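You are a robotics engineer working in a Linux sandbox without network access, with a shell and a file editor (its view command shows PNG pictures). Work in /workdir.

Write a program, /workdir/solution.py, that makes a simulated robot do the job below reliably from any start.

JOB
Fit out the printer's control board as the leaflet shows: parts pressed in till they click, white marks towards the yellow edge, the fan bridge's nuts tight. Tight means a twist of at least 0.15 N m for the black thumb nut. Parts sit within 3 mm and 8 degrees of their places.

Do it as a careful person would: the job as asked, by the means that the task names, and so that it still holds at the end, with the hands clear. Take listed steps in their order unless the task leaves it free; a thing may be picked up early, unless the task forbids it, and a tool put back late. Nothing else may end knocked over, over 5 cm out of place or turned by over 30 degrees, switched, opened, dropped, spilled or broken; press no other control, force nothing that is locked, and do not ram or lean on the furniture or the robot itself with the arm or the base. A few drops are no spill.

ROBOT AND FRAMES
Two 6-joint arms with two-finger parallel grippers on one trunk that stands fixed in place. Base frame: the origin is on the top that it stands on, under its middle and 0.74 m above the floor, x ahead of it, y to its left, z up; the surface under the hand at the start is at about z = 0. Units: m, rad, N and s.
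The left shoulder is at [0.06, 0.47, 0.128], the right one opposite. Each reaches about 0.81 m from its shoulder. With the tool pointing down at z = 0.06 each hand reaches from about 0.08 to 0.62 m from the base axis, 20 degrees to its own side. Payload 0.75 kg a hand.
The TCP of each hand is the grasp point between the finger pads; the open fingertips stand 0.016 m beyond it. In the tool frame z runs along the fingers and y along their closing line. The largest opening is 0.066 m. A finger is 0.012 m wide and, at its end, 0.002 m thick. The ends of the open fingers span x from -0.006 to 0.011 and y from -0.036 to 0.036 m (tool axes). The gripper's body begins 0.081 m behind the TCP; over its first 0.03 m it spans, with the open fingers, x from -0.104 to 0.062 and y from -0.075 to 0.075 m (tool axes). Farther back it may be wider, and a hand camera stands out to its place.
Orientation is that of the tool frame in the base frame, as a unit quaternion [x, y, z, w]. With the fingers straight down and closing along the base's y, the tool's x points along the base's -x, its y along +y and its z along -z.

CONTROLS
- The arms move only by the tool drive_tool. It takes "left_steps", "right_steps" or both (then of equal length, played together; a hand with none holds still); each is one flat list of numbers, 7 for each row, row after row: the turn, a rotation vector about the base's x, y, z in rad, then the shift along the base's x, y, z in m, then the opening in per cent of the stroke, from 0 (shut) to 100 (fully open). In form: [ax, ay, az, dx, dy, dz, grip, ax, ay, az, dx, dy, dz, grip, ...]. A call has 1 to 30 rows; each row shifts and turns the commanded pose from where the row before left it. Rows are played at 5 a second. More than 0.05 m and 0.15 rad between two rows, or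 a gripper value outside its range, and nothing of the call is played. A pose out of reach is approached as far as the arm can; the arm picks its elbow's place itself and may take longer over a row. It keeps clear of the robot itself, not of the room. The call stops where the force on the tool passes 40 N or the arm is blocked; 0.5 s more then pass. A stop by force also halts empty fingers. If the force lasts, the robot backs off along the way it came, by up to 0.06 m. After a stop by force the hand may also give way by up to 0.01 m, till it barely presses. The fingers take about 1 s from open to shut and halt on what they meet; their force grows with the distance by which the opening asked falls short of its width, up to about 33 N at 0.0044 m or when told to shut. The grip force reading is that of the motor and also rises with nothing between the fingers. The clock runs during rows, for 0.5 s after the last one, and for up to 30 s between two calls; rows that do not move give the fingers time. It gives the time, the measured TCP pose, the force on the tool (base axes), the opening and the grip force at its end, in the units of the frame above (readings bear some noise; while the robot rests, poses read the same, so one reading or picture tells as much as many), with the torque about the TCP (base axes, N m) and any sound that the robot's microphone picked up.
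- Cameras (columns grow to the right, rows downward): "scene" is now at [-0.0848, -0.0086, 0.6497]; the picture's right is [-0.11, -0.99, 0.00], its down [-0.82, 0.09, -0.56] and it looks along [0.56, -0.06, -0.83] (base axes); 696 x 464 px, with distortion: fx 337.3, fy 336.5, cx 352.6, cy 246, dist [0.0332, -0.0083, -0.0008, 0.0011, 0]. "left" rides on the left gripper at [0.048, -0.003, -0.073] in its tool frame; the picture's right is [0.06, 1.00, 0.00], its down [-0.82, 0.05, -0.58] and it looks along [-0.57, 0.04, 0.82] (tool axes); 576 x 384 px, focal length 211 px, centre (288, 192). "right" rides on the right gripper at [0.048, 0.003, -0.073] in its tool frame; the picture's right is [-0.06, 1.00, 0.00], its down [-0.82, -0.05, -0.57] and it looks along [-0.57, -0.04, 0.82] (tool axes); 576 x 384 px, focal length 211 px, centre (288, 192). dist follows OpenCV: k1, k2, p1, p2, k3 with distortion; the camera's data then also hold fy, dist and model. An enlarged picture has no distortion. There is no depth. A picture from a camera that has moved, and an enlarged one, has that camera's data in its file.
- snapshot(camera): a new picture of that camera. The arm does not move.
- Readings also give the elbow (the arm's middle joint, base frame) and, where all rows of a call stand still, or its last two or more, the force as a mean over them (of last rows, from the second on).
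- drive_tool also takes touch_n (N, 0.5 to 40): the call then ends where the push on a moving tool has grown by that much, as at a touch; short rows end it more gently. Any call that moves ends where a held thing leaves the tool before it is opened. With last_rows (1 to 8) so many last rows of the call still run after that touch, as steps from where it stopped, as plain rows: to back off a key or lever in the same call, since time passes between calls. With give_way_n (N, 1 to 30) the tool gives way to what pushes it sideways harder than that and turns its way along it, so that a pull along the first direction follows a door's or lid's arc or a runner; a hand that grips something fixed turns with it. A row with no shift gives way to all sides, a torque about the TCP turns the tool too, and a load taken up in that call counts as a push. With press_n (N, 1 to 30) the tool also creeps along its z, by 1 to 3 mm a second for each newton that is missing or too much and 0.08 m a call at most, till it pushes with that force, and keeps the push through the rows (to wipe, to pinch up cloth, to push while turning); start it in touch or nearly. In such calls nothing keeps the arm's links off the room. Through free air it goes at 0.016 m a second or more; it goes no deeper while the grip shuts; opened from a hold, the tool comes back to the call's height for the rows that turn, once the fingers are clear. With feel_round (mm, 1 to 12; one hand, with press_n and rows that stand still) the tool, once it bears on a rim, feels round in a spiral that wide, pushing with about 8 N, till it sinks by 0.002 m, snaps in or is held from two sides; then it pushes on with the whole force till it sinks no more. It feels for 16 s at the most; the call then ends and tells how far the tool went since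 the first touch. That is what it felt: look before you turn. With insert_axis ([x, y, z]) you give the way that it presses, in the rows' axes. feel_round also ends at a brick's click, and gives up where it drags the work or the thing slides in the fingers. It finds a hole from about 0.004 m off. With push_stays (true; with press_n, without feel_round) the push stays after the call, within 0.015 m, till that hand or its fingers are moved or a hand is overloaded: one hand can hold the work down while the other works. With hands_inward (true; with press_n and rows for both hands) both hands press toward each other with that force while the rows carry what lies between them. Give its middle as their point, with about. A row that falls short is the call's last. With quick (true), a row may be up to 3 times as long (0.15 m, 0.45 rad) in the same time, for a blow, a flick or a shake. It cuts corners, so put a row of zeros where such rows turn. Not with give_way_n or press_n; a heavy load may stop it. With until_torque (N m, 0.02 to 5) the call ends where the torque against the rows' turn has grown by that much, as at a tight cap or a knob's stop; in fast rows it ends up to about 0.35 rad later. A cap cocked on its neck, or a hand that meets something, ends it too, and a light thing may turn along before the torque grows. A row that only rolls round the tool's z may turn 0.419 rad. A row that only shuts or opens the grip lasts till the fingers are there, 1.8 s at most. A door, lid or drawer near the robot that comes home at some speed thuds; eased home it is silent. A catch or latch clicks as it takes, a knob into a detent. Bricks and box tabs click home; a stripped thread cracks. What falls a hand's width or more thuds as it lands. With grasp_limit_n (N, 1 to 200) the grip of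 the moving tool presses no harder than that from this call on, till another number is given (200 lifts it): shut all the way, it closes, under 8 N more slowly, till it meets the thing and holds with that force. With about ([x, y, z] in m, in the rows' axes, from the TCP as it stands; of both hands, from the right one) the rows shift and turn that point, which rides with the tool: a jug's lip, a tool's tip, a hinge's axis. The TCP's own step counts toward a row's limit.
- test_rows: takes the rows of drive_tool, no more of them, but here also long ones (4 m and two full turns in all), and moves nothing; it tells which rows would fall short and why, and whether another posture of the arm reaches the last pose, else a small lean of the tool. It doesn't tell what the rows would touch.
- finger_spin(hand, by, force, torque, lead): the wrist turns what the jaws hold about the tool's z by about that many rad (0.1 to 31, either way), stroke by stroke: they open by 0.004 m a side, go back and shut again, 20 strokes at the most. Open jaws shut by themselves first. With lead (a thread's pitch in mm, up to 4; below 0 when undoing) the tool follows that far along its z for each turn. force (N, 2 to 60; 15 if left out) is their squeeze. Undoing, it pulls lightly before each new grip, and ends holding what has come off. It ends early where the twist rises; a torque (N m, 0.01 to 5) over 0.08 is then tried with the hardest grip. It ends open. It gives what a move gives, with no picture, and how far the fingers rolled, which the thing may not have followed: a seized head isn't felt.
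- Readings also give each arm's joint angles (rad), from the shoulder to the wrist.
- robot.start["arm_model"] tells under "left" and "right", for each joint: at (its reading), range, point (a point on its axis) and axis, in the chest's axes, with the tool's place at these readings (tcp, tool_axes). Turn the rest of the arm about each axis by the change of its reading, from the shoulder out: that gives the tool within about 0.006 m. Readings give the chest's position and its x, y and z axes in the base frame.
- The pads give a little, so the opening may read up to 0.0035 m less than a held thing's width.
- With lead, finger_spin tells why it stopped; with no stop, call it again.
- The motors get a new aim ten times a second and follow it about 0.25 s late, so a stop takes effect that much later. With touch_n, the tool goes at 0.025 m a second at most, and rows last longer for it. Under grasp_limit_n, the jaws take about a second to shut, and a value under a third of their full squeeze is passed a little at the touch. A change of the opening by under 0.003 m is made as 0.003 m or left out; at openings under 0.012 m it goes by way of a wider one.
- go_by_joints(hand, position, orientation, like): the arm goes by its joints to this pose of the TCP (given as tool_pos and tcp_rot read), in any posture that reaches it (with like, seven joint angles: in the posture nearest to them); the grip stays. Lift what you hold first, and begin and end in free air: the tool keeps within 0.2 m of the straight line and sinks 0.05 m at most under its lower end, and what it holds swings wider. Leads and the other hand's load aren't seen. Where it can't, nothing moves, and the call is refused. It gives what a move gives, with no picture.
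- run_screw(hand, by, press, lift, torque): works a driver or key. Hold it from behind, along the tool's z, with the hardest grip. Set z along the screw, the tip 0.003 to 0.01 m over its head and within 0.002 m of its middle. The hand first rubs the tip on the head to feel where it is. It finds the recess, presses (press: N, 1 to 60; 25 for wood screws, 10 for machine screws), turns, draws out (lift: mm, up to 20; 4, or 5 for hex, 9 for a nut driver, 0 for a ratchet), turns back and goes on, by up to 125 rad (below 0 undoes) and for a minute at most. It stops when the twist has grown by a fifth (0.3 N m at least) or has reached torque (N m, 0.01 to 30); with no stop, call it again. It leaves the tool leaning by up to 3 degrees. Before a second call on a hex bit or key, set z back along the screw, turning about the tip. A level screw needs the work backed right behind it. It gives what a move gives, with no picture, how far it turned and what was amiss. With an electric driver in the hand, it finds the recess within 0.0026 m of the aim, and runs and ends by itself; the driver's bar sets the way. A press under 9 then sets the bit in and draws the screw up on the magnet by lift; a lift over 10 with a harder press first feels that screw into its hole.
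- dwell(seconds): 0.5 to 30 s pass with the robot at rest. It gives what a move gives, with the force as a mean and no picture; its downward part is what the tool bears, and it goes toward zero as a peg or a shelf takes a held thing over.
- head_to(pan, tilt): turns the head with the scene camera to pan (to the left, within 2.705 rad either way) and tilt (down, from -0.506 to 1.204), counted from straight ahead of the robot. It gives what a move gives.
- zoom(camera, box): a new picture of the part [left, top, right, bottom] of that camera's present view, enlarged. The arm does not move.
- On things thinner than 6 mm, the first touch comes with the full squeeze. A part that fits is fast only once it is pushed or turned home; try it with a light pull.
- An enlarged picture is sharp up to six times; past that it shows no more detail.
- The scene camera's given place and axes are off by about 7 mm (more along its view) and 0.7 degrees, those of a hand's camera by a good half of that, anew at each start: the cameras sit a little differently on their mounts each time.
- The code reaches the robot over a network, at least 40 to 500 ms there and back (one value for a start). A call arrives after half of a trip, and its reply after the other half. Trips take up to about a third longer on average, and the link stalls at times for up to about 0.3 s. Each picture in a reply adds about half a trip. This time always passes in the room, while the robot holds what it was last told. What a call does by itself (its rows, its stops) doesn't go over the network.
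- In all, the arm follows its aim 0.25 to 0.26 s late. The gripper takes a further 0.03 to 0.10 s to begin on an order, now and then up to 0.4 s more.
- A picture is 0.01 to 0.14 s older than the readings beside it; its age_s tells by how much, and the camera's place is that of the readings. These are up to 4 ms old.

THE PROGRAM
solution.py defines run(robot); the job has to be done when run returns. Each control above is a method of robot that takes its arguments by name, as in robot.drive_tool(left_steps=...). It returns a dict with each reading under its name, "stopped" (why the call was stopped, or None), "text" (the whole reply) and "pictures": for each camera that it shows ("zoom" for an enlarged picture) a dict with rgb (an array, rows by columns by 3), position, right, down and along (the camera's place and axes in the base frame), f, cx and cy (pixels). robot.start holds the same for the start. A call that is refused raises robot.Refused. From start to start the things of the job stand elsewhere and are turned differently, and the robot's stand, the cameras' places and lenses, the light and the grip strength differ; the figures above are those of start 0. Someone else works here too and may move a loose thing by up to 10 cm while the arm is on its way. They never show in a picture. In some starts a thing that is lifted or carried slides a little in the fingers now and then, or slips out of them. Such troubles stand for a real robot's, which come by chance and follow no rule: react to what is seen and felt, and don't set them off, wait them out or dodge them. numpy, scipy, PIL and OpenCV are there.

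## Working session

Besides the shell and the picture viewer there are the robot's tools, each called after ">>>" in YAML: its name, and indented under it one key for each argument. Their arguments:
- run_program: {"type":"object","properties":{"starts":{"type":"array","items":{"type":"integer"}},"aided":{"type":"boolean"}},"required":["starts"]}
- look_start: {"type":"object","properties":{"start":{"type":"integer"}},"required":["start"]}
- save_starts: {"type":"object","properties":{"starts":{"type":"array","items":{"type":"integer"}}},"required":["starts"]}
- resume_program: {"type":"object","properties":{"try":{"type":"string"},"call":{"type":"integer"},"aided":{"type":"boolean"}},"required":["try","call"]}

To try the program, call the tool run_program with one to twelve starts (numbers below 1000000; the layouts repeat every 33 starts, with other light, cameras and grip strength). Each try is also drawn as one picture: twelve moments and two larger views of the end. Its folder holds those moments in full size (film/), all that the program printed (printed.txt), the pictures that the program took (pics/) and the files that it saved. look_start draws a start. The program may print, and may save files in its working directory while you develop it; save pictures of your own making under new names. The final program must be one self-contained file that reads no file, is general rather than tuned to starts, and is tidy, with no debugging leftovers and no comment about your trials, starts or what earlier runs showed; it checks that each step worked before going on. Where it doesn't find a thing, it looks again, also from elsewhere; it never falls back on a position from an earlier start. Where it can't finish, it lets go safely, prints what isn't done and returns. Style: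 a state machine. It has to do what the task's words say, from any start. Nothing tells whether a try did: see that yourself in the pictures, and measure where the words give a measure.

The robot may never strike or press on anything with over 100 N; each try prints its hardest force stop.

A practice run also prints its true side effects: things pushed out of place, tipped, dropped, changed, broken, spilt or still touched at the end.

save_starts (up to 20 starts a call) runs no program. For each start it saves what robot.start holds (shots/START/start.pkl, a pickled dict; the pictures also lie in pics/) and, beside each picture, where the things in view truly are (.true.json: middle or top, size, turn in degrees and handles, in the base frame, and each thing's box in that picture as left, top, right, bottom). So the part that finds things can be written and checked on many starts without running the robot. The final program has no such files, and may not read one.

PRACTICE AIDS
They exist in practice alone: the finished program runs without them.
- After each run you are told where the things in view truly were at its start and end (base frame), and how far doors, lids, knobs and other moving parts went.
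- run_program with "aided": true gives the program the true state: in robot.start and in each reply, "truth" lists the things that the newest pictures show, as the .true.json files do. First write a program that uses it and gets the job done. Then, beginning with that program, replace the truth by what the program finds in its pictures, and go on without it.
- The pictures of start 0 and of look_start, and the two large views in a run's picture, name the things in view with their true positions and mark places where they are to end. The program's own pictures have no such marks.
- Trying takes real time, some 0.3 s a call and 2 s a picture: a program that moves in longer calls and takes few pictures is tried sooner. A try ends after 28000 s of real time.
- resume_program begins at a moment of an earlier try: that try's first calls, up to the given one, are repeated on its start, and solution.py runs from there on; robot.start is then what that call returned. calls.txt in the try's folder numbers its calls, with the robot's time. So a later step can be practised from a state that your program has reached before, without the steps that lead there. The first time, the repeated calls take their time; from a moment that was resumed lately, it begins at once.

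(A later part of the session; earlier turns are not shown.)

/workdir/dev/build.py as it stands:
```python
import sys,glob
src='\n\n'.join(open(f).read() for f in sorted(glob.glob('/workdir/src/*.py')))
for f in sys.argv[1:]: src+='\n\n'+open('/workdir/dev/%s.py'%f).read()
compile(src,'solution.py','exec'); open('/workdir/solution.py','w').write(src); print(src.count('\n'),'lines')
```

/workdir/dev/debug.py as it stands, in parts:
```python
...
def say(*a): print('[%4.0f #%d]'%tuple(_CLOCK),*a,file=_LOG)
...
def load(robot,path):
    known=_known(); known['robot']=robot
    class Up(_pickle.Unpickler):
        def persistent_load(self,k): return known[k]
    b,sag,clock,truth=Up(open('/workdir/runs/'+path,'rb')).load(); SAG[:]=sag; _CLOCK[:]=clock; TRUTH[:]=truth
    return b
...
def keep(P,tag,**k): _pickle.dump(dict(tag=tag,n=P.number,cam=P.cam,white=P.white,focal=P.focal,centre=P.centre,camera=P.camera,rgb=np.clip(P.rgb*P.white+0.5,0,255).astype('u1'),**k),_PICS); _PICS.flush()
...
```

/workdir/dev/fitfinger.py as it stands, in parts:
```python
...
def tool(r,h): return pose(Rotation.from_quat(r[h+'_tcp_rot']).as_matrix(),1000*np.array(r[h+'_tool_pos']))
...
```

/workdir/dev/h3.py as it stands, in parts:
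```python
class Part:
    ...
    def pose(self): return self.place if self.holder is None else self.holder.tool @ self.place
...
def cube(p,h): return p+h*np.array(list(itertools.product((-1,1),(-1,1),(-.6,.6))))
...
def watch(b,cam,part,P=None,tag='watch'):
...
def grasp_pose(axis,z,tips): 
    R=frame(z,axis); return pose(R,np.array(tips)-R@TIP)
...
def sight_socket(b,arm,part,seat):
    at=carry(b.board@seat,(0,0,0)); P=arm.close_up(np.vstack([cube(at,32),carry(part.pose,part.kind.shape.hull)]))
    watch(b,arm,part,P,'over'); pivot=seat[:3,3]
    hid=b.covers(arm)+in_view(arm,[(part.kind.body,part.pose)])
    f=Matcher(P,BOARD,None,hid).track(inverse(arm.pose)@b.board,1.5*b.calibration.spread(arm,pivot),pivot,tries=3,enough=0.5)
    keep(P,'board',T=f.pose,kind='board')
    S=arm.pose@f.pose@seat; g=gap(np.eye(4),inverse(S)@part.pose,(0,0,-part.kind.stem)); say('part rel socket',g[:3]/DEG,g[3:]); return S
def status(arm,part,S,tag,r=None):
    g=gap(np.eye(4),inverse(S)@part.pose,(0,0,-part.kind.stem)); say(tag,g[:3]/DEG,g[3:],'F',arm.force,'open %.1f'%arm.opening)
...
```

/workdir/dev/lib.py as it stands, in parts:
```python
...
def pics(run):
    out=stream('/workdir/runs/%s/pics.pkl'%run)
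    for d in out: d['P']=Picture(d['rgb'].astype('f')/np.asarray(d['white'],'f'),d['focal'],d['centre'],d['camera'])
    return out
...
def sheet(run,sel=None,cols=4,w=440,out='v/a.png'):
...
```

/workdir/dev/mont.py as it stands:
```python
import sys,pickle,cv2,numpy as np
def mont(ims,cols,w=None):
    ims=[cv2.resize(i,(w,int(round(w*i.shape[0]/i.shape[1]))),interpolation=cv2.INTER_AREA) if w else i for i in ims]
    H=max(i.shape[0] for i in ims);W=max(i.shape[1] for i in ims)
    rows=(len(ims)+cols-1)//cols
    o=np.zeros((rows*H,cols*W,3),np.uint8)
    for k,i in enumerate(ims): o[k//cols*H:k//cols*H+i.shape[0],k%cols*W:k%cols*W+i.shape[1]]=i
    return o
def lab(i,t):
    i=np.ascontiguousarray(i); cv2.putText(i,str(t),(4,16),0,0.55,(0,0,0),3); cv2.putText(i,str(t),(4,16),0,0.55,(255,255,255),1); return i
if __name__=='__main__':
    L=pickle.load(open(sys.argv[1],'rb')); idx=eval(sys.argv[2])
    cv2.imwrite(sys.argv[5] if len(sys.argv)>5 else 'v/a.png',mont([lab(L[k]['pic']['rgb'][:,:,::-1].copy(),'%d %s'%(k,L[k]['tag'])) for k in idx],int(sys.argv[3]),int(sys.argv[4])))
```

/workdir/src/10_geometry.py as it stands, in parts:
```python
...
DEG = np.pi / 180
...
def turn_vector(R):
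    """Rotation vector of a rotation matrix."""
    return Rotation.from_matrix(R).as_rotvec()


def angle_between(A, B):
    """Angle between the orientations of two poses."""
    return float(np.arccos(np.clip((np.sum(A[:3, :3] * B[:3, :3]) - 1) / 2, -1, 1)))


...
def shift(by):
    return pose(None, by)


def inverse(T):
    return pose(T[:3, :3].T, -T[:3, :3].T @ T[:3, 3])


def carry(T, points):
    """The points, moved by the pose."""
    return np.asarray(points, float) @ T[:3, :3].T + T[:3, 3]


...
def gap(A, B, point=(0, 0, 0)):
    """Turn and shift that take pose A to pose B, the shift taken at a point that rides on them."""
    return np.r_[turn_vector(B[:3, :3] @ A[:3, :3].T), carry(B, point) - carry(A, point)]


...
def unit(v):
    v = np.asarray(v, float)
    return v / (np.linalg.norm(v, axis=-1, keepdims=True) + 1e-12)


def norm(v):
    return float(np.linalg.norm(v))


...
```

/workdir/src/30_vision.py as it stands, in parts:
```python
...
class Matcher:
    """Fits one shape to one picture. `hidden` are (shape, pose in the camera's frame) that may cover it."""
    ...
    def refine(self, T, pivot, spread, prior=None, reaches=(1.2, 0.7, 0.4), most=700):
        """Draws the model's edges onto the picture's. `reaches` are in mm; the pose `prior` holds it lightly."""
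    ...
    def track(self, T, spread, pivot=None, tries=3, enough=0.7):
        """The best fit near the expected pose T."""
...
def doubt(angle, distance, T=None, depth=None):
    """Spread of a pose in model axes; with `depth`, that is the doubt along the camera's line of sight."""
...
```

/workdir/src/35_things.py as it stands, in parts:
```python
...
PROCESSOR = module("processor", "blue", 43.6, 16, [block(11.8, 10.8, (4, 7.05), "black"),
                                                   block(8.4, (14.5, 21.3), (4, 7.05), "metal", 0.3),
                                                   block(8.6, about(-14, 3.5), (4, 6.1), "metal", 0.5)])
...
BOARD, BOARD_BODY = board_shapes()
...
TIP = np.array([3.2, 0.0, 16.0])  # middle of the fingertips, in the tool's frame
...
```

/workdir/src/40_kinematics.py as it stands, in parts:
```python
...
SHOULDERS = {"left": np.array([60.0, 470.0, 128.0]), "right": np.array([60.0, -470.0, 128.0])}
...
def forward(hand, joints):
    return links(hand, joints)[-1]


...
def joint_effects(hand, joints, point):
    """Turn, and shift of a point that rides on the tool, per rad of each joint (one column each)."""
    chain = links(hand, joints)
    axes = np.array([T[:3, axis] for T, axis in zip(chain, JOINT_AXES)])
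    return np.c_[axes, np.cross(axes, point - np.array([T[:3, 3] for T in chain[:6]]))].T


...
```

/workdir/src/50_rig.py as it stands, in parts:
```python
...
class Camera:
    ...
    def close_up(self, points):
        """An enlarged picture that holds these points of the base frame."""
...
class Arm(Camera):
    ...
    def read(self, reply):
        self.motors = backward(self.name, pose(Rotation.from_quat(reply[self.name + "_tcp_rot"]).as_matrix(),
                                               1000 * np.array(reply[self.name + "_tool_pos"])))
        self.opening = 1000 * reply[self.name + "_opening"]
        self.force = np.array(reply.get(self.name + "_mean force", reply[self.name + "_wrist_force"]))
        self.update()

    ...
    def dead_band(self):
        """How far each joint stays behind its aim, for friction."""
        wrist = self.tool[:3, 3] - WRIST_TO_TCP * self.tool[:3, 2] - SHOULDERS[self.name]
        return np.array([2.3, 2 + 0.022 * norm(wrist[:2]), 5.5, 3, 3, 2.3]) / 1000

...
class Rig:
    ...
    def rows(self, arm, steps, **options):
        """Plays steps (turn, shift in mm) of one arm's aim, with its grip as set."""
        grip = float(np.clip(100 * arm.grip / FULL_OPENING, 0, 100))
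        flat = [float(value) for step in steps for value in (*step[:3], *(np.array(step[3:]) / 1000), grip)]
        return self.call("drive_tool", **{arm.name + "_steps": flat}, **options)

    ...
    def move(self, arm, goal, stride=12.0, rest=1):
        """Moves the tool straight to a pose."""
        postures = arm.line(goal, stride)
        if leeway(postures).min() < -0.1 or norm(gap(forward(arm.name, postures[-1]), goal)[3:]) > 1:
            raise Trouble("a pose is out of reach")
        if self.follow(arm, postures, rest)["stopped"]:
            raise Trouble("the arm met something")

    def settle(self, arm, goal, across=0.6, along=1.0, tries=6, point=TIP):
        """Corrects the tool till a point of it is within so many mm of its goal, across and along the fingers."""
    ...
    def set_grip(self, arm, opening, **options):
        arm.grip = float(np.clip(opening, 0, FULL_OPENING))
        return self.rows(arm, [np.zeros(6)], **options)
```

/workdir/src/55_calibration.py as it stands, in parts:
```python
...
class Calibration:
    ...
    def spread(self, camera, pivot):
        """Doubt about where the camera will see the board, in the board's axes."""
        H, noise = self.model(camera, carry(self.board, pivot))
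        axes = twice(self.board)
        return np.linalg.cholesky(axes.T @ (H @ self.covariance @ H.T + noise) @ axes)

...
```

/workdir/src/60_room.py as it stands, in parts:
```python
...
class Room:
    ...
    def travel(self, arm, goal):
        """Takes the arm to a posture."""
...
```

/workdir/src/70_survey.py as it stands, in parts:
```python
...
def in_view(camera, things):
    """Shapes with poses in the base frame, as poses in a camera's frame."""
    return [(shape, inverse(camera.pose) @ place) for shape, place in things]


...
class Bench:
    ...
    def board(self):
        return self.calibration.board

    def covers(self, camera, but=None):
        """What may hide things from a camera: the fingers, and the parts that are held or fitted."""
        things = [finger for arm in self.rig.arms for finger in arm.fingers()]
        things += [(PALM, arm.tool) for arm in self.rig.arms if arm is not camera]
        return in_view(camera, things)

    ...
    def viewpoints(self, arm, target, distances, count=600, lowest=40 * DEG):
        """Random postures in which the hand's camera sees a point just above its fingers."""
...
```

```bash
cd /workdir && cat > dev/x4.py <<'E'
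def run(robot):
    b=load(robot,'016_start0/state_over.pkl'); rig=b.rig; L,R=rig.arms; part,S=b.part,b.S; seat=shift((0,48,7.91))
    L.read(robot.start); L.aim=L.motors.copy(); _CLOCK[1]=72; L.grip=32
    part.holder=None; part.place=S@shift((0,0,2.4)); part.covariance=np.diag([0.05]*3+[1,1,3])**2; L.load=None
    rig.set_grip(L,0)
    G=max([S@grasp_pose(s*X,-Z,(0,0,7+2.4+4)) for s in(-1,1)],key=lambda G:-angle_between(G,L.tool))
    rig.move(L,G,5); rig.settle(L,G,1,1)
    for n in (4,8,12,16,20,25,30):
        r=rig.rows(L,[np.zeros(6)]*5,press_n=n,insert_axis=[0,0,-1]); say(n,gap(G,L.tool,TIP),L.force)
    rig.rows(L,[np.r_[0,0,0,0,0,10]]*5); rig.set_grip(L,40)
    sight_socket(b,L,part,seat)
E
python3 dev/build.py debug h3 x4
```

```text
1510 lines
```

>>> resume_program:
  try: "018_start0"
  call: 72

```text
start 0: the program ran to its end; ended at 185 s after 13 calls; force stops 0; side effects: none; picture: runs/020_start0/film.png
truly, at the start (base frame, m): fan bridge middle [0.385, 0.245, 0.016], turned -90.0 degrees; blue driver module middle [0.255, 0.2, 0.016], turned -123.0 degrees; blue driver module middle [0.261, 0.388, 0.012], turned 67.0 degrees; gold driver module middle [0.259, 0.14, 0.016], turned -19.0 degrees; gold driver module middle [0.334, 0.378, 0.012], turned 90.0 degrees; red driver module middle [0.333, 0.262, 0.016], turned 0.0 degrees; processor module middle [0.265, 0.274, 0.015], turned 78.0 degrees; wireless module middle [0.446, 0.289, 0.009], turned 135.0 degrees; plug-in relay middle [0.082, 0.29, 0.008], turned -135.0 degrees; plug-in relay middle [0.082, 0.13, 0.008], turned 13.0 degrees; red fuse middle [0.152, -0.218, 0.011], turned 135.0 degrees; blue fuse middle [0.232, -0.191, 0.011], turned -176.0 degrees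; yellow fuse middle [0.285, -0.245, 0.011], turned -3.0 degrees; green terminal block middle [0.316, -0.367, 0.015], turned -116.0 degrees; green terminal block middle [0.155, -0.313, 0.015], turned -96.0 degrees; orange terminal block middle [0.091, -0.132, 0.007], turned 165.0 degrees
truly, at the end (base frame, m): fan bridge middle [0.385, 0.245, 0.016], turned -90.0 degrees; blue driver module middle [0.255, 0.2, 0.016], turned -123.0 degrees; blue driver module middle [0.261, 0.388, 0.012], turned 67.0 degrees; gold driver module middle [0.259, 0.14, 0.016], turned -19.0 degrees; gold driver module middle [0.334, 0.378, 0.012], turned 90.0 degrees; red driver module middle [0.333, 0.262, 0.016], turned 0.0 degrees; processor module middle [0.288, 0.047, 0.07], turned -90.0 degrees; wireless module middle [0.446, 0.289, 0.009], turned 135.0 degrees; plug-in relay middle [0.082, 0.29, 0.008], turned -135.0 degrees; plug-in relay middle [0.082, 0.13, 0.008], turned 13.0 degrees; red fuse middle [0.152, -0.218, 0.011], turned 135.0 degrees; blue fuse middle [0.232, -0.191, 0.011], turned -176.0 degrees; yellow fuse middle [0.285, -0.245, 0.011], turned -3.0 degrees; green terminal block middle [0.316, -0.367, 0.015], turned -116.0 degrees; green terminal block middle [0.155, -0.314, 0.015], turned -96.0 degrees; orange terminal block middle [0.091, -0.132, 0.007], turned 165.0 degrees
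```

```bash
cd /workdir && cat runs/020_start0/log.txt | cut -c1-430 | tail -32
```

```text
[ 170 #76] 4 [-0.01 -0.   -0.    1.01 -0.16 -3.35] [-0.22 -0.33  7.37]
[ 172 #77] 8 [-0.01 -0.   -0.    1.01 -0.16 -3.35] [-0.25  0.17  8.86]
[ 173 #78] 12 [-0.01 -0.   -0.    1.72 -0.05 -4.99] [ 0.2   0.23 11.31]
[ 175 #79]    reply drive_tool None heard: snap
[ 175 #79] 16 [-0.01 -0.   -0.    1.02 -0.09 -6.06] [-1.46  2.2  15.9 ]
[ 177 #80] 20 [-0.02 -0.01 -0.    1.04 -0.26 -6.21] [-3.24  5.39 20.36]
[ 179 #81] 25 [-0.02 -0.01 -0.    1.16 -0.26 -6.64] [-4.02  7.35 25.06]
[ 181 #82] 30 [-0.02 -0.01 -0.    1.16 -0.19 -7.31] [-5.99 11.77 30.71]
[ 184 #85]    track left 85 processor e 0.67 c 0.92 seen 258 moved [-2.88 -0.4  -0.01] [ 0.31 -0.68 -3.63] sd [0.57 1.31 0.2 ] [0.08 0.19 0.38]
[ 184 #85]    track left 85 BOARD e 0.84 c 0.83 seen 545 moved [ 0.03 -0.07 -0.09] [-0.11 -0.68 -1.1 ] sd [0.14 0.13 0.05] [0.07 0.04 0.11]
[ 184 #85] part rel socket [-2.74 -0.32  0.01] [-0.04 -0.42 -0.86]
```

```bash
cd /workdir
cat > dev/x4.py <<'E'
GAINS=np.array([43,265,227,10,37,10.])
def push(rig,arm,point,forces,sways):
    """forces: what the tool exerts; sways: shifts of the aim"""
    J=joint_effects(arm.name,arm.joints,point); base=arm.motors; aim=arm.aim; steps=[]
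    for f,s in zip(forces,sways):
        tau=J[3:].T@f/1000; want=base+tau/GAINS+np.clip(tau/GAINS*2,-arm.dead_band(),arm.dead_band())+np.linalg.solve(J,s)
        steps.append(gap(forward(arm.name,aim),forward(arm.name,want))); aim=want
    r=rig.rows(arm,steps); arm.aim=arm.motors.copy() if r['stopped'] else aim; return r
def run(robot):
    b=load(robot,'016_start0/state_over.pkl'); rig=b.rig; L,R=rig.arms; part,S=b.part,b.S; seat=shift((0,48,7.91))
    for off in ((0,0),(0,-.8),(0,.8),(.8,0),(0,-1.6),(0,1.6),(1.6,0)):
        goal=lambda h:S@shift((*off,h))@inverse(part.place)
        rig.move(L,goal(15),4); rig.move(L,goal(10),2.5); rig.settle(L,goal(10),0.6,1.5,3); status(L,part,S,'=== %s hover'%(off,))
        rig.move(L,goal(5),2); status(L,part,S,'down')
        tip=carry(part.pose,(0,0,-6)); rad=unit(np.r_[(tip-SHOULDERS['left'])[:2],0]); tan=np.cross(Z,rad)
        for F in (5,14):
            ph=np.arange(12)*np.pi/2; env=np.r_[np.ones(10),0,0]
            push(rig,L,tip,[-F*Z]*12,[e*np.r_[0,0,0.012*np.sin(p*.6),3.5*np.sin(p)*rad+2*np.cos(p*.4)*tan] for p,e in zip(ph,env)]); status(L,part,S,'push %d'%F)
        push(rig,L,tip,[0*Z],[np.zeros(6)])
        rig.move(L,shift(16*Z)@L.tool,3); part.covariance=np.diag([0.05]*3+[.5,.5,.5])**2; watch(b,L,part)
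E
python3 dev/build.py debug h3 x4
```

```text
1519 lines
```

>>> resume_program:
  try: "016_start0"
  call: 67

```text
start 0: the program ran to its end; ended at 260 s after 68 calls; force stops 0; side effects: cb cpu is still touched; picture: runs/021_start0/film.png
truly, at the start (base frame, m): fan bridge middle [0.385, 0.245, 0.016], turned -90.0 degrees; blue driver module middle [0.255, 0.2, 0.016], turned -123.0 degrees; blue driver module middle [0.261, 0.388, 0.012], turned 67.0 degrees; gold driver module middle [0.259, 0.14, 0.016], turned -19.0 degrees; gold driver module middle [0.334, 0.378, 0.012], turned 90.0 degrees; red driver module middle [0.333, 0.262, 0.016], turned 0.0 degrees; processor module middle [0.265, 0.274, 0.015], turned 78.0 degrees; wireless module middle [0.446, 0.289, 0.009], turned 135.0 degrees; plug-in relay middle [0.082, 0.29, 0.008], turned -135.0 degrees; plug-in relay middle [0.082, 0.13, 0.008], turned 13.0 degrees; red fuse middle [0.152, -0.218, 0.011], turned 135.0 degrees; blue fuse middle [0.232, -0.191, 0.011], turned -176.0 degrees; yellow fuse middle [0.285, -0.245, 0.011], turned -3.0 degrees; green terminal block middle [0.316, -0.367, 0.015], turned -116.0 degrees; green terminal block middle [0.155, -0.313, 0.015], turned -96.0 degrees; orange terminal block middle [0.091, -0.132, 0.007], turned 165.0 degrees
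truly, at the end (base frame, m): fan bridge middle [0.385, 0.245, 0.016], turned -90.0 degrees; blue driver module middle [0.255, 0.2, 0.016], turned -123.0 degrees; blue driver module middle [0.261, 0.388, 0.012], turned 67.0 degrees; gold driver module middle [0.259, 0.14, 0.016], turned -19.0 degrees; gold driver module middle [0.334, 0.378, 0.012], turned 90.0 degrees; red driver module middle [0.333, 0.262, 0.016], turned 0.0 degrees; processor module middle [0.291, 0.048, 0.09], turned -89.0 degrees; wireless module middle [0.446, 0.289, 0.009], turned 135.0 degrees; plug-in relay middle [0.082, 0.29, 0.008], turned -135.0 degrees; plug-in relay middle [0.082, 0.13, 0.008], turned 13.0 degrees; red fuse middle [0.152, -0.218, 0.011], turned 135.0 degrees; blue fuse middle [0.232, -0.191, 0.011], turned -176.0 degrees; yellow fuse middle [0.285, -0.245, 0.011], turned -3.0 degrees; green terminal block middle [0.316, -0.367, 0.015], turned -116.0 degrees; green terminal block middle [0.155, -0.313, 0.015], turned -96.0 degrees; orange terminal block middle [0.091, -0.132, 0.007], turned 165.0 degrees
```

```bash
cd /workdir && cat runs/021_start0/log.txt | cut -c1-130 | tail -42
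```

```text
[ 145 #69] === (0, 0) hover [ 0.11  0.08 -0.07] [-0.27 -0.06 10.94] F [-0.1 -0.8  1.4] open 19.4
[ 146 #70] down [-0.06 -0.06 -0.13] [ 0.02 -0.76  6.88] F [-0.5  0.4  2.2] open 19.4
[ 150 #71] push 5 [-0.16  0.19  0.32] [0.15 0.37 3.62] F [ 2.1 -3.3  5.8] open 19.4
[ 153 #72] push 14 [-0.4   0.44  0.46] [-0.05  0.54  1.67] F [ 3.6 -6.1 18.9] open 19.4
[ 156 #75]    track left 75 processor e 0.71 c 0.91 seen 260 moved [-0.12 -0.   -0.04] [ 0.02 -0.25  0.46] sd [0.42 0.83 0.16] [0.
[ 163 #80] === (0, -0.8) hover [-0.03 -0.15 -0.13] [-0.33 -1.88 10.  ] F [ 0.  -0.2 -1. ] open 19.4
[ 165 #81] down [-0.31  0.1   0.71] [-0.39 -1.01  6.15] F [ 1.7 -2.1  9.2] open 19.4
[ 168 #82] push 5 [-0.08  0.35  1.13] [-0.83 -0.29  5.47] F [-1.4  0.  10.9] open 19.4
[ 171 #83] push 14 [0.82 0.91 1.16] [-2.05  2.21  2.15] F [ 1.8 -1.2 19. ] open 19.4
[ 174 #86]    track left 86 processor e 0.64 c 0.91 seen 247 moved [-8.87 -0.92 -0.22] [ 0.   -0.37  0.64] sd [0.43 0.7  0.21] [0.
[ 180 #90] === (0, 0.8) hover [-0.08  0.14 -0.05] [-0.24  0.45  9.55] F [ 3.3 -3.7 -0.1] open 19.4
[ 182 #91] down [-0.09 -0.01 -0.11] [-0.4   0.32  5.99] F [-0.2 -1.3  7. ] open 19.4
[ 185 #92] push 5 [-0.2   0.34  0.58] [-0.73 -0.15  5.07] F [ 2.7 -3.  12.4] open 19.4
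[ 188 #93] push 14 [-0.6   1.02  1.37] [-1.26 -0.47  4.39] F [ 0.9  0.4 22.7] open 19.4
[ 192 #96]    track left 96 processor e 0.66 c 0.89 seen 245 moved [ 0.05 -0.51 -0.  ] [-0.04 -0.4   1.07] sd [0.43 0.86 0.24] [0.
[ 199 #101] === (0.8, 0) hover [ 0.12  0.24 -0.11] [1.07 0.85 9.16] F [-0.6  0.4  0.8] open 19.4
[ 200 #102] down [-0.07 -0.24 -0.13] [ 1.1  -0.6   5.78] F [ 0.3 -0.6  0.9] open 19.4
[ 204 #103] push 5 [0.03 0.47 0.17] [1.06 0.06 2.58] F [0.3 0.3 9.2] open 19.4
[ 207 #104] push 14 [-0.35  1.5   0.52] [0.9  0.1  2.24] F [ 1.8  0.4 22.4] open 19.4
[ 210 #107]    track left 107 processor e 0.70 c 0.89 seen 248 moved [-0.51 -0.04  0.22] [ 0.02 -0.55  0.76] sd [0.33 0.7  0.18] [
[ 216 #111] === (0, -1.6) hover [0.02 0.04 0.2 ] [ 0.18 -1.79  8.8 ] F [ 3.4 -4.7  0. ] open 19.4
[ 217 #112] down [-0.13 -0.25 -0.19] [ 0.56 -2.3   6.9 ] F [0.1 0.1 1.4] open 19.4
[ 220 #113] push 5 [-0.12  0.36  0.41] [ 1.2  -0.67  3.32] F [ 1.8 -2.6 11.1] open 19.4
[ 224 #114] push 14 [-0.92  1.13  1.03] [ 1.14 -0.69  3.06] F [ 2.4 -0.4 22.1] open 19.4
[ 227 #117]    track left 117 processor e 0.68 c 0.90 seen 257 moved [-0.2   0.2  -0.11] [ 0.02 -0.37  0.51] sd [0.38 0.66 0.2 ] [
[ 232 #120] === (0, 1.6) hover [0.07 0.07 0.2 ] [-0.47  1.98  9.07] F [-1.6  3.3 -0.4] open 19.4
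[ 233 #121] down [ 0.16  0.34 -0.12] [-1.09  1.44  5.9 ] F [-1.5  2.8  5.4] open 19.4
[ 236 #122] push 5 [-0.41  0.4   0.21] [ 0.03 -1.34  5.8 ] F [ 2.2 -3.  12.3] open 19.4
[ 240 #123] push 14 [-0.79  1.25  0.78] [ 1.03 -2.21  3.29] F [ 0.4  2.6 19.3] open 19.4
[ 243 #126]    track left 126 processor e 0.69 c 0.90 seen 258 moved [ 1.24 -0.45  0.  ] [-0.02 -0.11  0.72] sd [0.36 0.69 0.19] [
[ 248 #129] === (1.6, 0) hover [-0.21 -0.16 -0.08] [1.83 0.06 9.56] F [-3.3  4.  -0.8] open 19.4
[ 250 #130] down [-0.12  0.22  0.28] [2.22 0.46 8.04] F [ 0.3 -1.9  1.9] open 19.4
[ 253 #131] push 5 [-0.12  0.54  0.52] [2.11 0.21 4.15] F [-1.6  3.1  4.8] open 19.4
[ 256 #132] push 14 [-0.59  1.15  1.06] [2.01 0.27 3.81] F [ 0.3  2.3 22.8] open 19.4
[ 259 #135]    track left 135 processor e 0.65 c 0.91 seen 259 moved [-0.09 -0.52  0.03] [ 0.06 -0.25  0.36] sd [0.35 0.66 0.2 ] [
```

```bash
cd /workdir && python3 - <<'E'
s=open('dev/x4.py').read()
open('dev/h3.py','a').write(s[:s.index('def run(robot):')])
E
cat > dev/x4.py <<'E'
def run(robot):
    b=load(robot,'016_start0/state_over.pkl'); rig=b.rig; L,R=rig.arms; part,S=b.part,b.S; seat=shift((0,48,7.91))
    for off in ((0,-1.6),(0,1.6),(1.8,0),(-1.8,0),(1.5,-1.5),(0,-2.6)):
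        goal=lambda h:S@shift((*off,h))@inverse(part.place)
        rig.move(L,goal(10),2.5); rig.settle(L,goal(10),0.6,1.5,3); status(L,part,S,'=== %s hover'%(off,))
        r=rig.rows(L,[np.zeros(6)]*3,press_n=12,insert_axis=[0,0,-1],feel_round=3); L.aim=L.motors.copy(); status(L,part,S,'feel')
        part.covariance=np.diag([0.05]*3+[.5,.5,.5])**2; S=sight_socket(b,L,part,seat)
        rig.move(L,shift(14*Z)@L.tool,3)
E
python3 dev/build.py debug h3 x4
```

```text
1515 lines
```

>>> resume_program:
  try: "016_start0"
  call: 67

```text
start 0: the program ran to its end; ended at 282 s after 32 calls; force stops 0; side effects: cb cpu is still touched; picture: runs/022_start0/film.png
truly, at the start (base frame, m): fan bridge middle [0.385, 0.245, 0.016], turned -90.0 degrees; blue driver module middle [0.255, 0.2, 0.016], turned -123.0 degrees; blue driver module middle [0.261, 0.388, 0.012], turned 67.0 degrees; gold driver module middle [0.259, 0.14, 0.016], turned -19.0 degrees; gold driver module middle [0.334, 0.378, 0.012], turned 90.0 degrees; red driver module middle [0.333, 0.262, 0.016], turned 0.0 degrees; processor module middle [0.265, 0.274, 0.015], turned 78.0 degrees; wireless module middle [0.446, 0.289, 0.009], turned 135.0 degrees; plug-in relay middle [0.082, 0.29, 0.008], turned -135.0 degrees; plug-in relay middle [0.082, 0.13, 0.008], turned 13.0 degrees; red fuse middle [0.152, -0.218, 0.011], turned 135.0 degrees; blue fuse middle [0.232, -0.191, 0.011], turned -176.0 degrees; yellow fuse middle [0.285, -0.245, 0.011], turned -3.0 degrees; green terminal block middle [0.316, -0.367, 0.015], turned -116.0 degrees; green terminal block middle [0.155, -0.313, 0.015], turned -96.0 degrees; orange terminal block middle [0.091, -0.132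, 0.007], turned 165.0 degrees
truly, at the end (base frame, m): fan bridge middle [0.385, 0.245, 0.016], turned -90.0 degrees; blue driver module middle [0.255, 0.2, 0.016], turned -123.0 degrees; blue driver module middle [0.261, 0.388, 0.012], turned 67.0 degrees; gold driver module middle [0.259, 0.14, 0.016], turned -19.0 degrees; gold driver module middle [0.334, 0.378, 0.012], turned 90.0 degrees; red driver module middle [0.333, 0.262, 0.016], turned 0.0 degrees; processor module middle [0.279, 0.048, 0.082], turned -90.0 degrees; wireless module middle [0.446, 0.289, 0.009], turned 135.0 degrees; plug-in relay middle [0.082, 0.29, 0.008], turned -135.0 degrees; plug-in relay middle [0.082, 0.13, 0.008], turned 13.0 degrees; red fuse middle [0.152, -0.218, 0.011], turned 135.0 degrees; blue fuse middle [0.232, -0.191, 0.011], turned -176.0 degrees; yellow fuse middle [0.285, -0.245, 0.011], turned -3.0 degrees; green terminal block middle [0.316, -0.367, 0.015], turned -116.0 degrees; green terminal block middle [0.155, -0.313, 0.015], turned -96.0 degrees; orange terminal block middle [0.091, -0.132, 0.007], turned 165.0 degrees
```

```bash
cd /workdir && cat runs/022_start0/log.txt | grep -v BOARD | sed 's/stopped in row . (left hand)://; s/; the commanded pose is now the measured one//; s/|.*//' | cut -c1-170 | tail -42
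```

```text
[ 143 #68] === (0, -1.6) hover [0.08 0.08 0.42] [ 0.12 -1.58 10.24] F [-1.5  1.6  0.7] open 19.4
[ 154 #69]    reply drive_tool  it sank and bears again, or is held from two sides the left tool went since the first touch: [-0.0004, 0.0008, -0.0032] 
[ 154 #69] feel [-0.59 -0.05  0.46] [ 0.43 -3.25  2.51] F [-0.21 -0.27  9.25] open 19.4
[ 154 #70]    track left 70 processor e 0.62 c 0.90 seen 252 moved [-7.32 -0.05 -0.42] [-0.11 -0.2   0.5 ] sd [0.51 0.92 0.27] [0.07 0.26 0.35]
[ 154 #70] part rel socket [-7.64 -0.14  0.09] [ 0.26 -3.89  2.69]
[ 159 #73] === (0, 1.6) hover [-0.    0.32  0.17] [0.3  1.27 9.19] F [ 3.9 -5.7  0.1] open 19.4
[ 178 #74]    reply drive_tool None the left tool went since the first touch: [0.0, 0.0017, -0.0019]
[ 178 #74] feel [-3.3  -0.49 -0.29] [0.15 1.09 2.32] F [-0.93 -2.42  8.72] open 19.4
[ 178 #75]    track left 75 processor e 0.63 c 0.91 seen 248 moved [-1.44  0.05  0.25] [ 0.04 -0.39  0.51] sd [0.5  0.85 0.27] [0.07 0.28 0.36]
[ 178 #75] part rel socket [-4.49 -0.51 -0.16] [0.04 0.8  2.73]
[ 184 #78] === (1.8, 0) hover [-0.05  0.11  0.38] [2.35 0.33 8.86] F [ 3.9 -7.3 -0.1] open 19.4
[ 202 #79]    reply drive_tool None the left tool went since the first touch: [0.0001, 0.0007, -0.0001]
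[ 202 #79] feel [-1.96 -0.44 -0.54] [3.07 0.37 2.64] F [-0.56  0.35  8.73] open 19.4
[ 202 #80]    track left 80 processor e 0.62 c 0.91 seen 258 moved [-0.24 -0.24 -0.22] [ 0.05 -0.32  0.43] sd [0.54 0.82 0.26] [0.06 0.27 0.35]
[ 202 #80] part rel socket [-1.99 -0.68 -0.84] [3.22 0.27 2.79]
[ 210 #85] === (-1.8, 0) hover [-0.19 -0.21 -0.02] [-0.88  0.65 10.33] F [ 3.3 -5.6 -0.5] open 19.4
[ 228 #86]    reply drive_tool None the left tool went since the first touch: [-0.0006, 0.0013, -0.0014]
[ 228 #86] feel [-3.71 -2.31 -0.35] [0.14 0.99 3.53] F [-0.26 -0.49  8.69] open 19.4
[ 228 #87]    track left 87 processor e 0.65 c 0.87 seen 254 moved [-0.85  0.47  0.26] [ 0.05 -0.42  0.6 ] sd [0.46 0.81 0.26] [0.07 0.26 0.34]
[ 228 #87] part rel socket [-4.42 -1.82 -0.05] [0.01 0.7  3.51]
[ 233 #89] === (1.5, -1.5) hover [ 0.11 -0.17 -0.49] [ 1.4  -1.29 10.28] F [-2.6  5.5 -0.8] open 19.4
[ 251 #90]    reply drive_tool None the left tool went since the first touch: [-0.002, -0.0036, -0.0002]
[ 251 #90] feel [-0.24 -1.45  1.58] [ 0.46 -6.01  3.31] F [0.91 0.52 9.1 ] open 19.4
[ 251 #91]    track left 91 processor e 0.64 c 0.87 seen 253 moved [-0.4   0.22  0.13] [-0.08 -0.33  0.33] sd [0.47 0.9  0.23] [0.07 0.24 0.3 ]
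[ 251 #91] part rel socket [-1.36 -1.79  0.75] [  2.64 -10.76   3.79]
[ 261 #96] === (0, -2.6) hover [-0.01  0.09  0.15] [-0.64 -1.96  9.64] F [ 4.1 -7.5 -0.2] open 19.4
[ 279 #97]    reply drive_tool None the left tool went since the first touch: [-0.0008, 0.0021, -0.0022]
[ 279 #97] feel [-1.9  -0.89 -0.19] [-0.83 -1.15  3.8 ] F [ 0.14 -0.92  8.9 ] open 19.4
[ 279 #98]    track left 98 processor e 0.61 c 0.85 seen 247 moved [-5.59 -0.3  -0.53] [-0.   -0.16  0.24] sd [0.47 0.81 0.27] [0.07 0.32 0.34]
[ 279 #98] part rel socket [-7.16 -1.25 -0.99] [-0.28 -1.42  4.04]
```

```bash
cd /workdir && cat > /tmp/t.py <<'E'
exec(open('/workdir/dev/lib.py').read())
for run in ('016_start0','021_start0','022_start0'):
  for d in pics(run):
    if d.get('kind')=='processor' and d['tag'] in('held','over','watch') and d['n']>58:
        T=d['T']; M=Matcher(d['P'],PROCESSOR.shape,T[:3,3])
        for k in range(3): f=M.refine(T,PROCESSOR.shape.middle,doubt(0.1,3)); T=f.pose
        print(run,d['n'],T[:3,3],norm(T[:3,3]).__round__(2),turn_vector(T[:3,:3])/DEG,'%.2f'%f.edges)
sheet('022_start0',[0,4,8,9,10,11],3)
E
python3 /tmp/t.py
```

```text
016_start0 61 [ -0.1  -12.81  94.84] 95.7 [   6.34 -170.13  -54.15] 0.60
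016_start0 65 [ -0.2  -12.71  94.06] 94.92 [   6.19 -170.67  -54.02] 0.67
016_start0 67 [ -0.2  -12.73  94.13] 94.99 [   6.15 -170.78  -53.84] 0.68
016_start0 83 [ -0.19 -12.66  94.19] 95.03 [   6.42 -170.79  -53.41] 0.66
021_start0 75 [ -0.18 -12.71  94.01] 94.86 [   6.32 -170.46  -54.13] 0.70
021_start0 86 [ -0.22 -12.68  92.91] 93.77 [   5.99 -166.32  -68.33] 0.68
021_start0 96 [ -0.21 -12.26  92.46] 93.27 [ -5.46 166.33  67.43] 0.64
021_start0 107 [ -0.18 -12.26  92.48] 93.29 [ -5.58 166.63  67.52] 0.68
021_start0 117 [ -0.19 -12.26  92.44] 93.25 [ -5.64 166.55  67.57] 0.67
021_start0 126 [ -0.2  -11.85  92.15] 92.91 [ -5.38 166.81  65.5 ] 0.66
021_start0 135 [ -0.26 -11.89  92.24] 93.01 [ -5.1  166.35  65.25] 0.67
022_start0 70 [ -0.13 -12.61  93.17] 94.02 [   6.39 -166.1   -65.88] 0.65
022_start0 75 [ -0.13 -12.57  92.93] 93.78 [   6.12 -165.49  -67.26] 0.65
022_start0 80 [ -0.18 -12.56  92.82] 93.66 [   6.28 -165.67  -67.57] 0.65
022_start0 87 [ -0.21 -12.49  92.6 ] 93.44 [   6.34 -165.21  -68.03] 0.66
022_start0 91 [ -0.12 -12.62  92.96] 93.81 [   6.37 -165.09  -67.78] 0.65
022_start0 98 [ -0.17 -12.66  92.38] 93.25 [   6.41 -161.42  -76.76] 0.61
12 pictures
```

View /workdir/v/a.png

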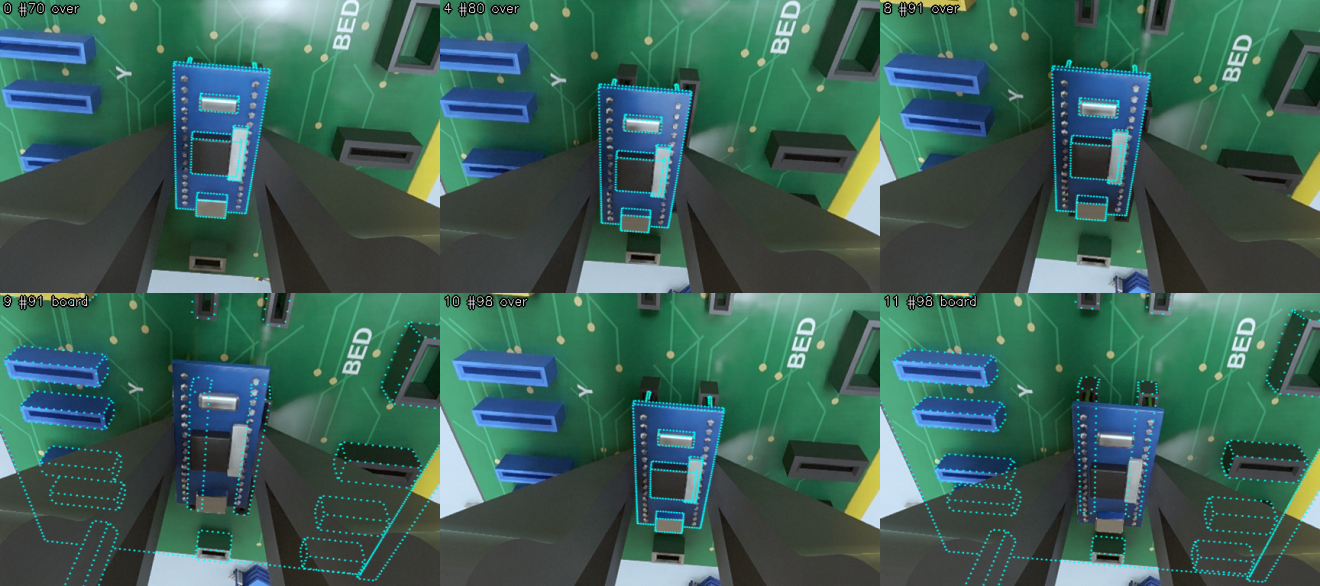

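```bash
cd /workdir && cat > dev/x4.py <<'E'
def raw(b,cam,part,seat,tag):
    at=carry(b.board@seat,(0,0,0)); P=cam.close_up(np.vstack([cube(at,32),carry(part.pose,part.kind.shape.hull)])); shape=part.kind.shape
    hid=b.covers(cam)+in_view(cam,[(part.kind.body,part.pose)])
    fb=Matcher(P,BOARD,None,hid).track(inverse(cam.pose)@b.board,1.5*b.calibration.spread(cam,seat[:3,3]),seat[:3,3],tries=3,enough=0.5)
    keep(P,'board',T=fb.pose,kind='board')
    T=inverse(cam.pose)@part.pose; M=Matcher(P,shape,carry(T,shape.middle),b.covers(cam)); f=M.track(T,doubt(0.05,2))
    for k in range(2): f=M.refine(f.pose,shape.middle,doubt(0.1,3))
    keep(P,tag,T=f.pose,kind=part.kind.name)
    rel=inverse(fb.pose@seat)@f.pose; say('RAW',cam.name,turn_vector(rel[:3,:3])/DEG,rel[:3,3],'ray',unit(inverse(f.pose)[:3,3]),'dist %.0f'%norm(f.pose[:3,3]))
def run(robot):
    b=load(robot,'016_start0/state_over.pkl'); rig=b.rig; L,R=rig.arms; part,S=b.part,b.S; seat=shift((0,48,7.91))
    raw(b,L,part,seat,'own'); raw(b,rig.scene,part,seat,'scene'); rig.set_grip(R,66)
    target=part.pose[:3,3]; used=[]
    for k in range(3):
        ps=b.viewpoints(R,target,(170,260),4000,15*DEG); eyes=(forward('right',ps)@R.mount)[:,:3,3]; rays=unit(eyes-target)
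        merit=np.abs(rays@L.tool[:3,0])-rays[:,2] if k==0 else np.min([np.linalg.norm(rays-u,axis=1) for u in used],0)-rays[:,2]
        j=np.argmax(merit); used.append(rays[j]); b.room.travel(R,ps[j]); raw(b,R,part,seat,'other')
    raw(b,L,part,seat,'own')
E
python3 dev/build.py debug h3 x4
```

```text
1525 lines
```

>>> resume_program:
  try: "016_start0"
  call: 67

```text
start 0: the program ran to its end; ended at 170 s after 12 calls; force stops 0; side effects: cb cpu is still touched; picture: runs/023_start0/film.png
truly, at the start (base frame, m): fan bridge middle [0.385, 0.245, 0.016], turned -90.0 degrees; blue driver module middle [0.255, 0.2, 0.016], turned -123.0 degrees; blue driver module middle [0.261, 0.388, 0.012], turned 67.0 degrees; gold driver module middle [0.259, 0.14, 0.016], turned -19.0 degrees; gold driver module middle [0.334, 0.378, 0.012], turned 90.0 degrees; red driver module middle [0.333, 0.262, 0.016], turned 0.0 degrees; processor module middle [0.265, 0.274, 0.015], turned 78.0 degrees; wireless module middle [0.446, 0.289, 0.009], turned 135.0 degrees; plug-in relay middle [0.082, 0.29, 0.008], turned -135.0 degrees; plug-in relay middle [0.082, 0.13, 0.008], turned 13.0 degrees; red fuse middle [0.152, -0.218, 0.011], turned 135.0 degrees; blue fuse middle [0.232, -0.191, 0.011], turned -176.0 degrees; yellow fuse middle [0.285, -0.245, 0.011], turned -3.0 degrees; green terminal block middle [0.316, -0.367, 0.015], turned -116.0 degrees; green terminal block middle [0.155, -0.313, 0.015], turned -96.0 degrees; orange terminal block middle [0.091, -0.132, 0.007], turned 165.0 degrees
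truly, at the end (base frame, m): fan bridge middle [0.385, 0.245, 0.016], turned -90.0 degrees; blue driver module middle [0.255, 0.2, 0.016], turned -123.0 degrees; blue driver module middle [0.261, 0.388, 0.012], turned 67.0 degrees; gold driver module middle [0.259, 0.14, 0.016], turned -19.0 degrees; gold driver module middle [0.334, 0.378, 0.012], turned 90.0 degrees; red driver module middle [0.333, 0.262, 0.016], turned 0.0 degrees; processor module middle [0.288, 0.049, 0.077], turned -91.0 degrees; wireless module middle [0.446, 0.289, 0.009], turned 135.0 degrees; plug-in relay middle [0.082, 0.29, 0.008], turned -135.0 degrees; plug-in relay middle [0.082, 0.13, 0.008], turned 13.0 degrees; blue fuse middle [0.232, -0.191, 0.011], turned -176.0 degrees; yellow fuse middle [0.285, -0.245, 0.011], turned -3.0 degrees; green terminal block middle [0.316, -0.367, 0.015], turned -116.0 degrees; orange terminal block middle [0.091, -0.132, 0.007], turned 165.0 degrees; orange terminal block middle [0.095, -0.218, 0.007], turned 126.0 degrees; black thumb nut middle [0.407, -0.207, 0.015], turned -138.0 degrees
```

```bash
cd /workdir && cat runs/023_start0/log.txt | cut -c1-170 | tail -42; python3 -c "
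exec(open('dev/lib.py').read()); sheet('023_start0',[2,3,5,6,7,9],cols=3,w=576)"
```

```text
[ 142 #68]    track left 68 BOARD e 0.83 c 0.85 seen 524 moved [ 0.05 -0.11 -0.07] [-0.38 -0.36 -0.86] sd [0.1  0.12 0.05] [0.06 0.04 0.1 ]
[ 142 #68]    track left 68 processor e 0.68 c 0.92 seen 255 moved [ 0.06  0.13 -0.  ] [ 0.02 -0.22  0.44] sd [0.48 0.97 0.18] [0.07 0.15 0.27]
[ 142 #68] RAW left [ 0.01 -0.32 -0.51] [-0.03 -0.03  9.57] ray [-0.   -0.46  0.89] dist 95
[ 142 #69]    track scene 69 BOARD e 0.91 c 0.91 seen 1887 moved [ 0.   -0.02 -0.01] [-0.14 -0.05  0.  ] sd [0.08 0.09 0.04] [0.16 0.04 0.25]
[ 142 #69]    track scene 69 processor e 0.52 c 0.80 seen 28 moved [-0.3   0.32  0.67] [0.91 0.09 0.6 ] sd [ 7.3  19.88  7.16] [17.42  2.24 26.41]
[ 142 #69] RAW scene [0.94 0.44 0.67] [0.59 0.14 8.9 ] ray [-0.56 -0.06  0.83] dist 689
[ 150 #72]    track right 72 BOARD e 0.80 c 0.89 seen 873 moved [0.07 0.59 0.24] [-1.83  0.1  -0.43] sd [0.05 0.05 0.04] [0.03 0.13 0.09]
[ 150 #72]    track right 72 processor e 0.64 c 0.88 seen 240 moved [-0.33  0.65  0.22] [-1.47  0.22  1.04] sd [0.34 0.6  0.32] [0.14 1.26 0.77]
[ 150 #72] RAW right [ 0.02 -0.42 -0.52] [-0.01  0.5   7.85] ray [-0.06 -0.84  0.54] dist 240
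[ 160 #75]    track right 75 BOARD e 0.83 c 0.89 seen 851 moved [0.17 0.03 0.35] [-1.74  0.58 -0.37] sd [0.08 0.07 0.05] [0.18 0.12 0.14]
[ 160 #75]    track right 75 processor e 0.60 c 0.81 seen 363 moved [-0.32  0.17  0.18] [-1.26  0.72  0.8 ] sd [0.46 0.61 0.51] [0.89 0.61 0.6 ]
[ 160 #75] RAW right [-0.23  0.05 -0.8 ] [-0.29  0.49  7.07] ray [-0.74 -0.48  0.48] dist 258
[ 169 #78]    track right 78 BOARD e 0.79 c 0.96 seen 964 moved [0.25 0.36 0.56] [-2.51  1.15 -0.83] sd [0.06 0.05 0.05] [0.1  0.13 0.09]
[ 169 #78]    track right 78 processor e 0.57 c 0.73 seen 399 moved [-0.01  0.12  0.81] [-1.68  1.64  0.21] sd [0.37 0.48 0.37] [0.67 0.84 0.47]
[ 169 #78] RAW right [-0.05 -0.2  -0.32] [0.32 0.92 6.45] ray [-0.59 -0.7   0.41] dist 227
[ 169 #79]    track left 79 BOARD e 0.86 c 0.86 seen 518 moved [ 0.05 -0.08 -0.04] [-0.48 -0.39 -0.9 ] sd [0.1  0.12 0.05] [0.06 0.04 0.09]
[ 169 #79]    track left 79 processor e 0.62 c 0.92 seen 255 moved [-0.03 -0.13  0.02] [ 0.03 -0.23  0.47] sd [0.53 1.07 0.2 ] [0.08 0.17 0.31]
[ 169 #79] RAW left [ 0.2  -0.04 -0.55] [0.03 0.55 6.77] ray [-0.   -0.46  0.89] dist 95
12 pictures
```

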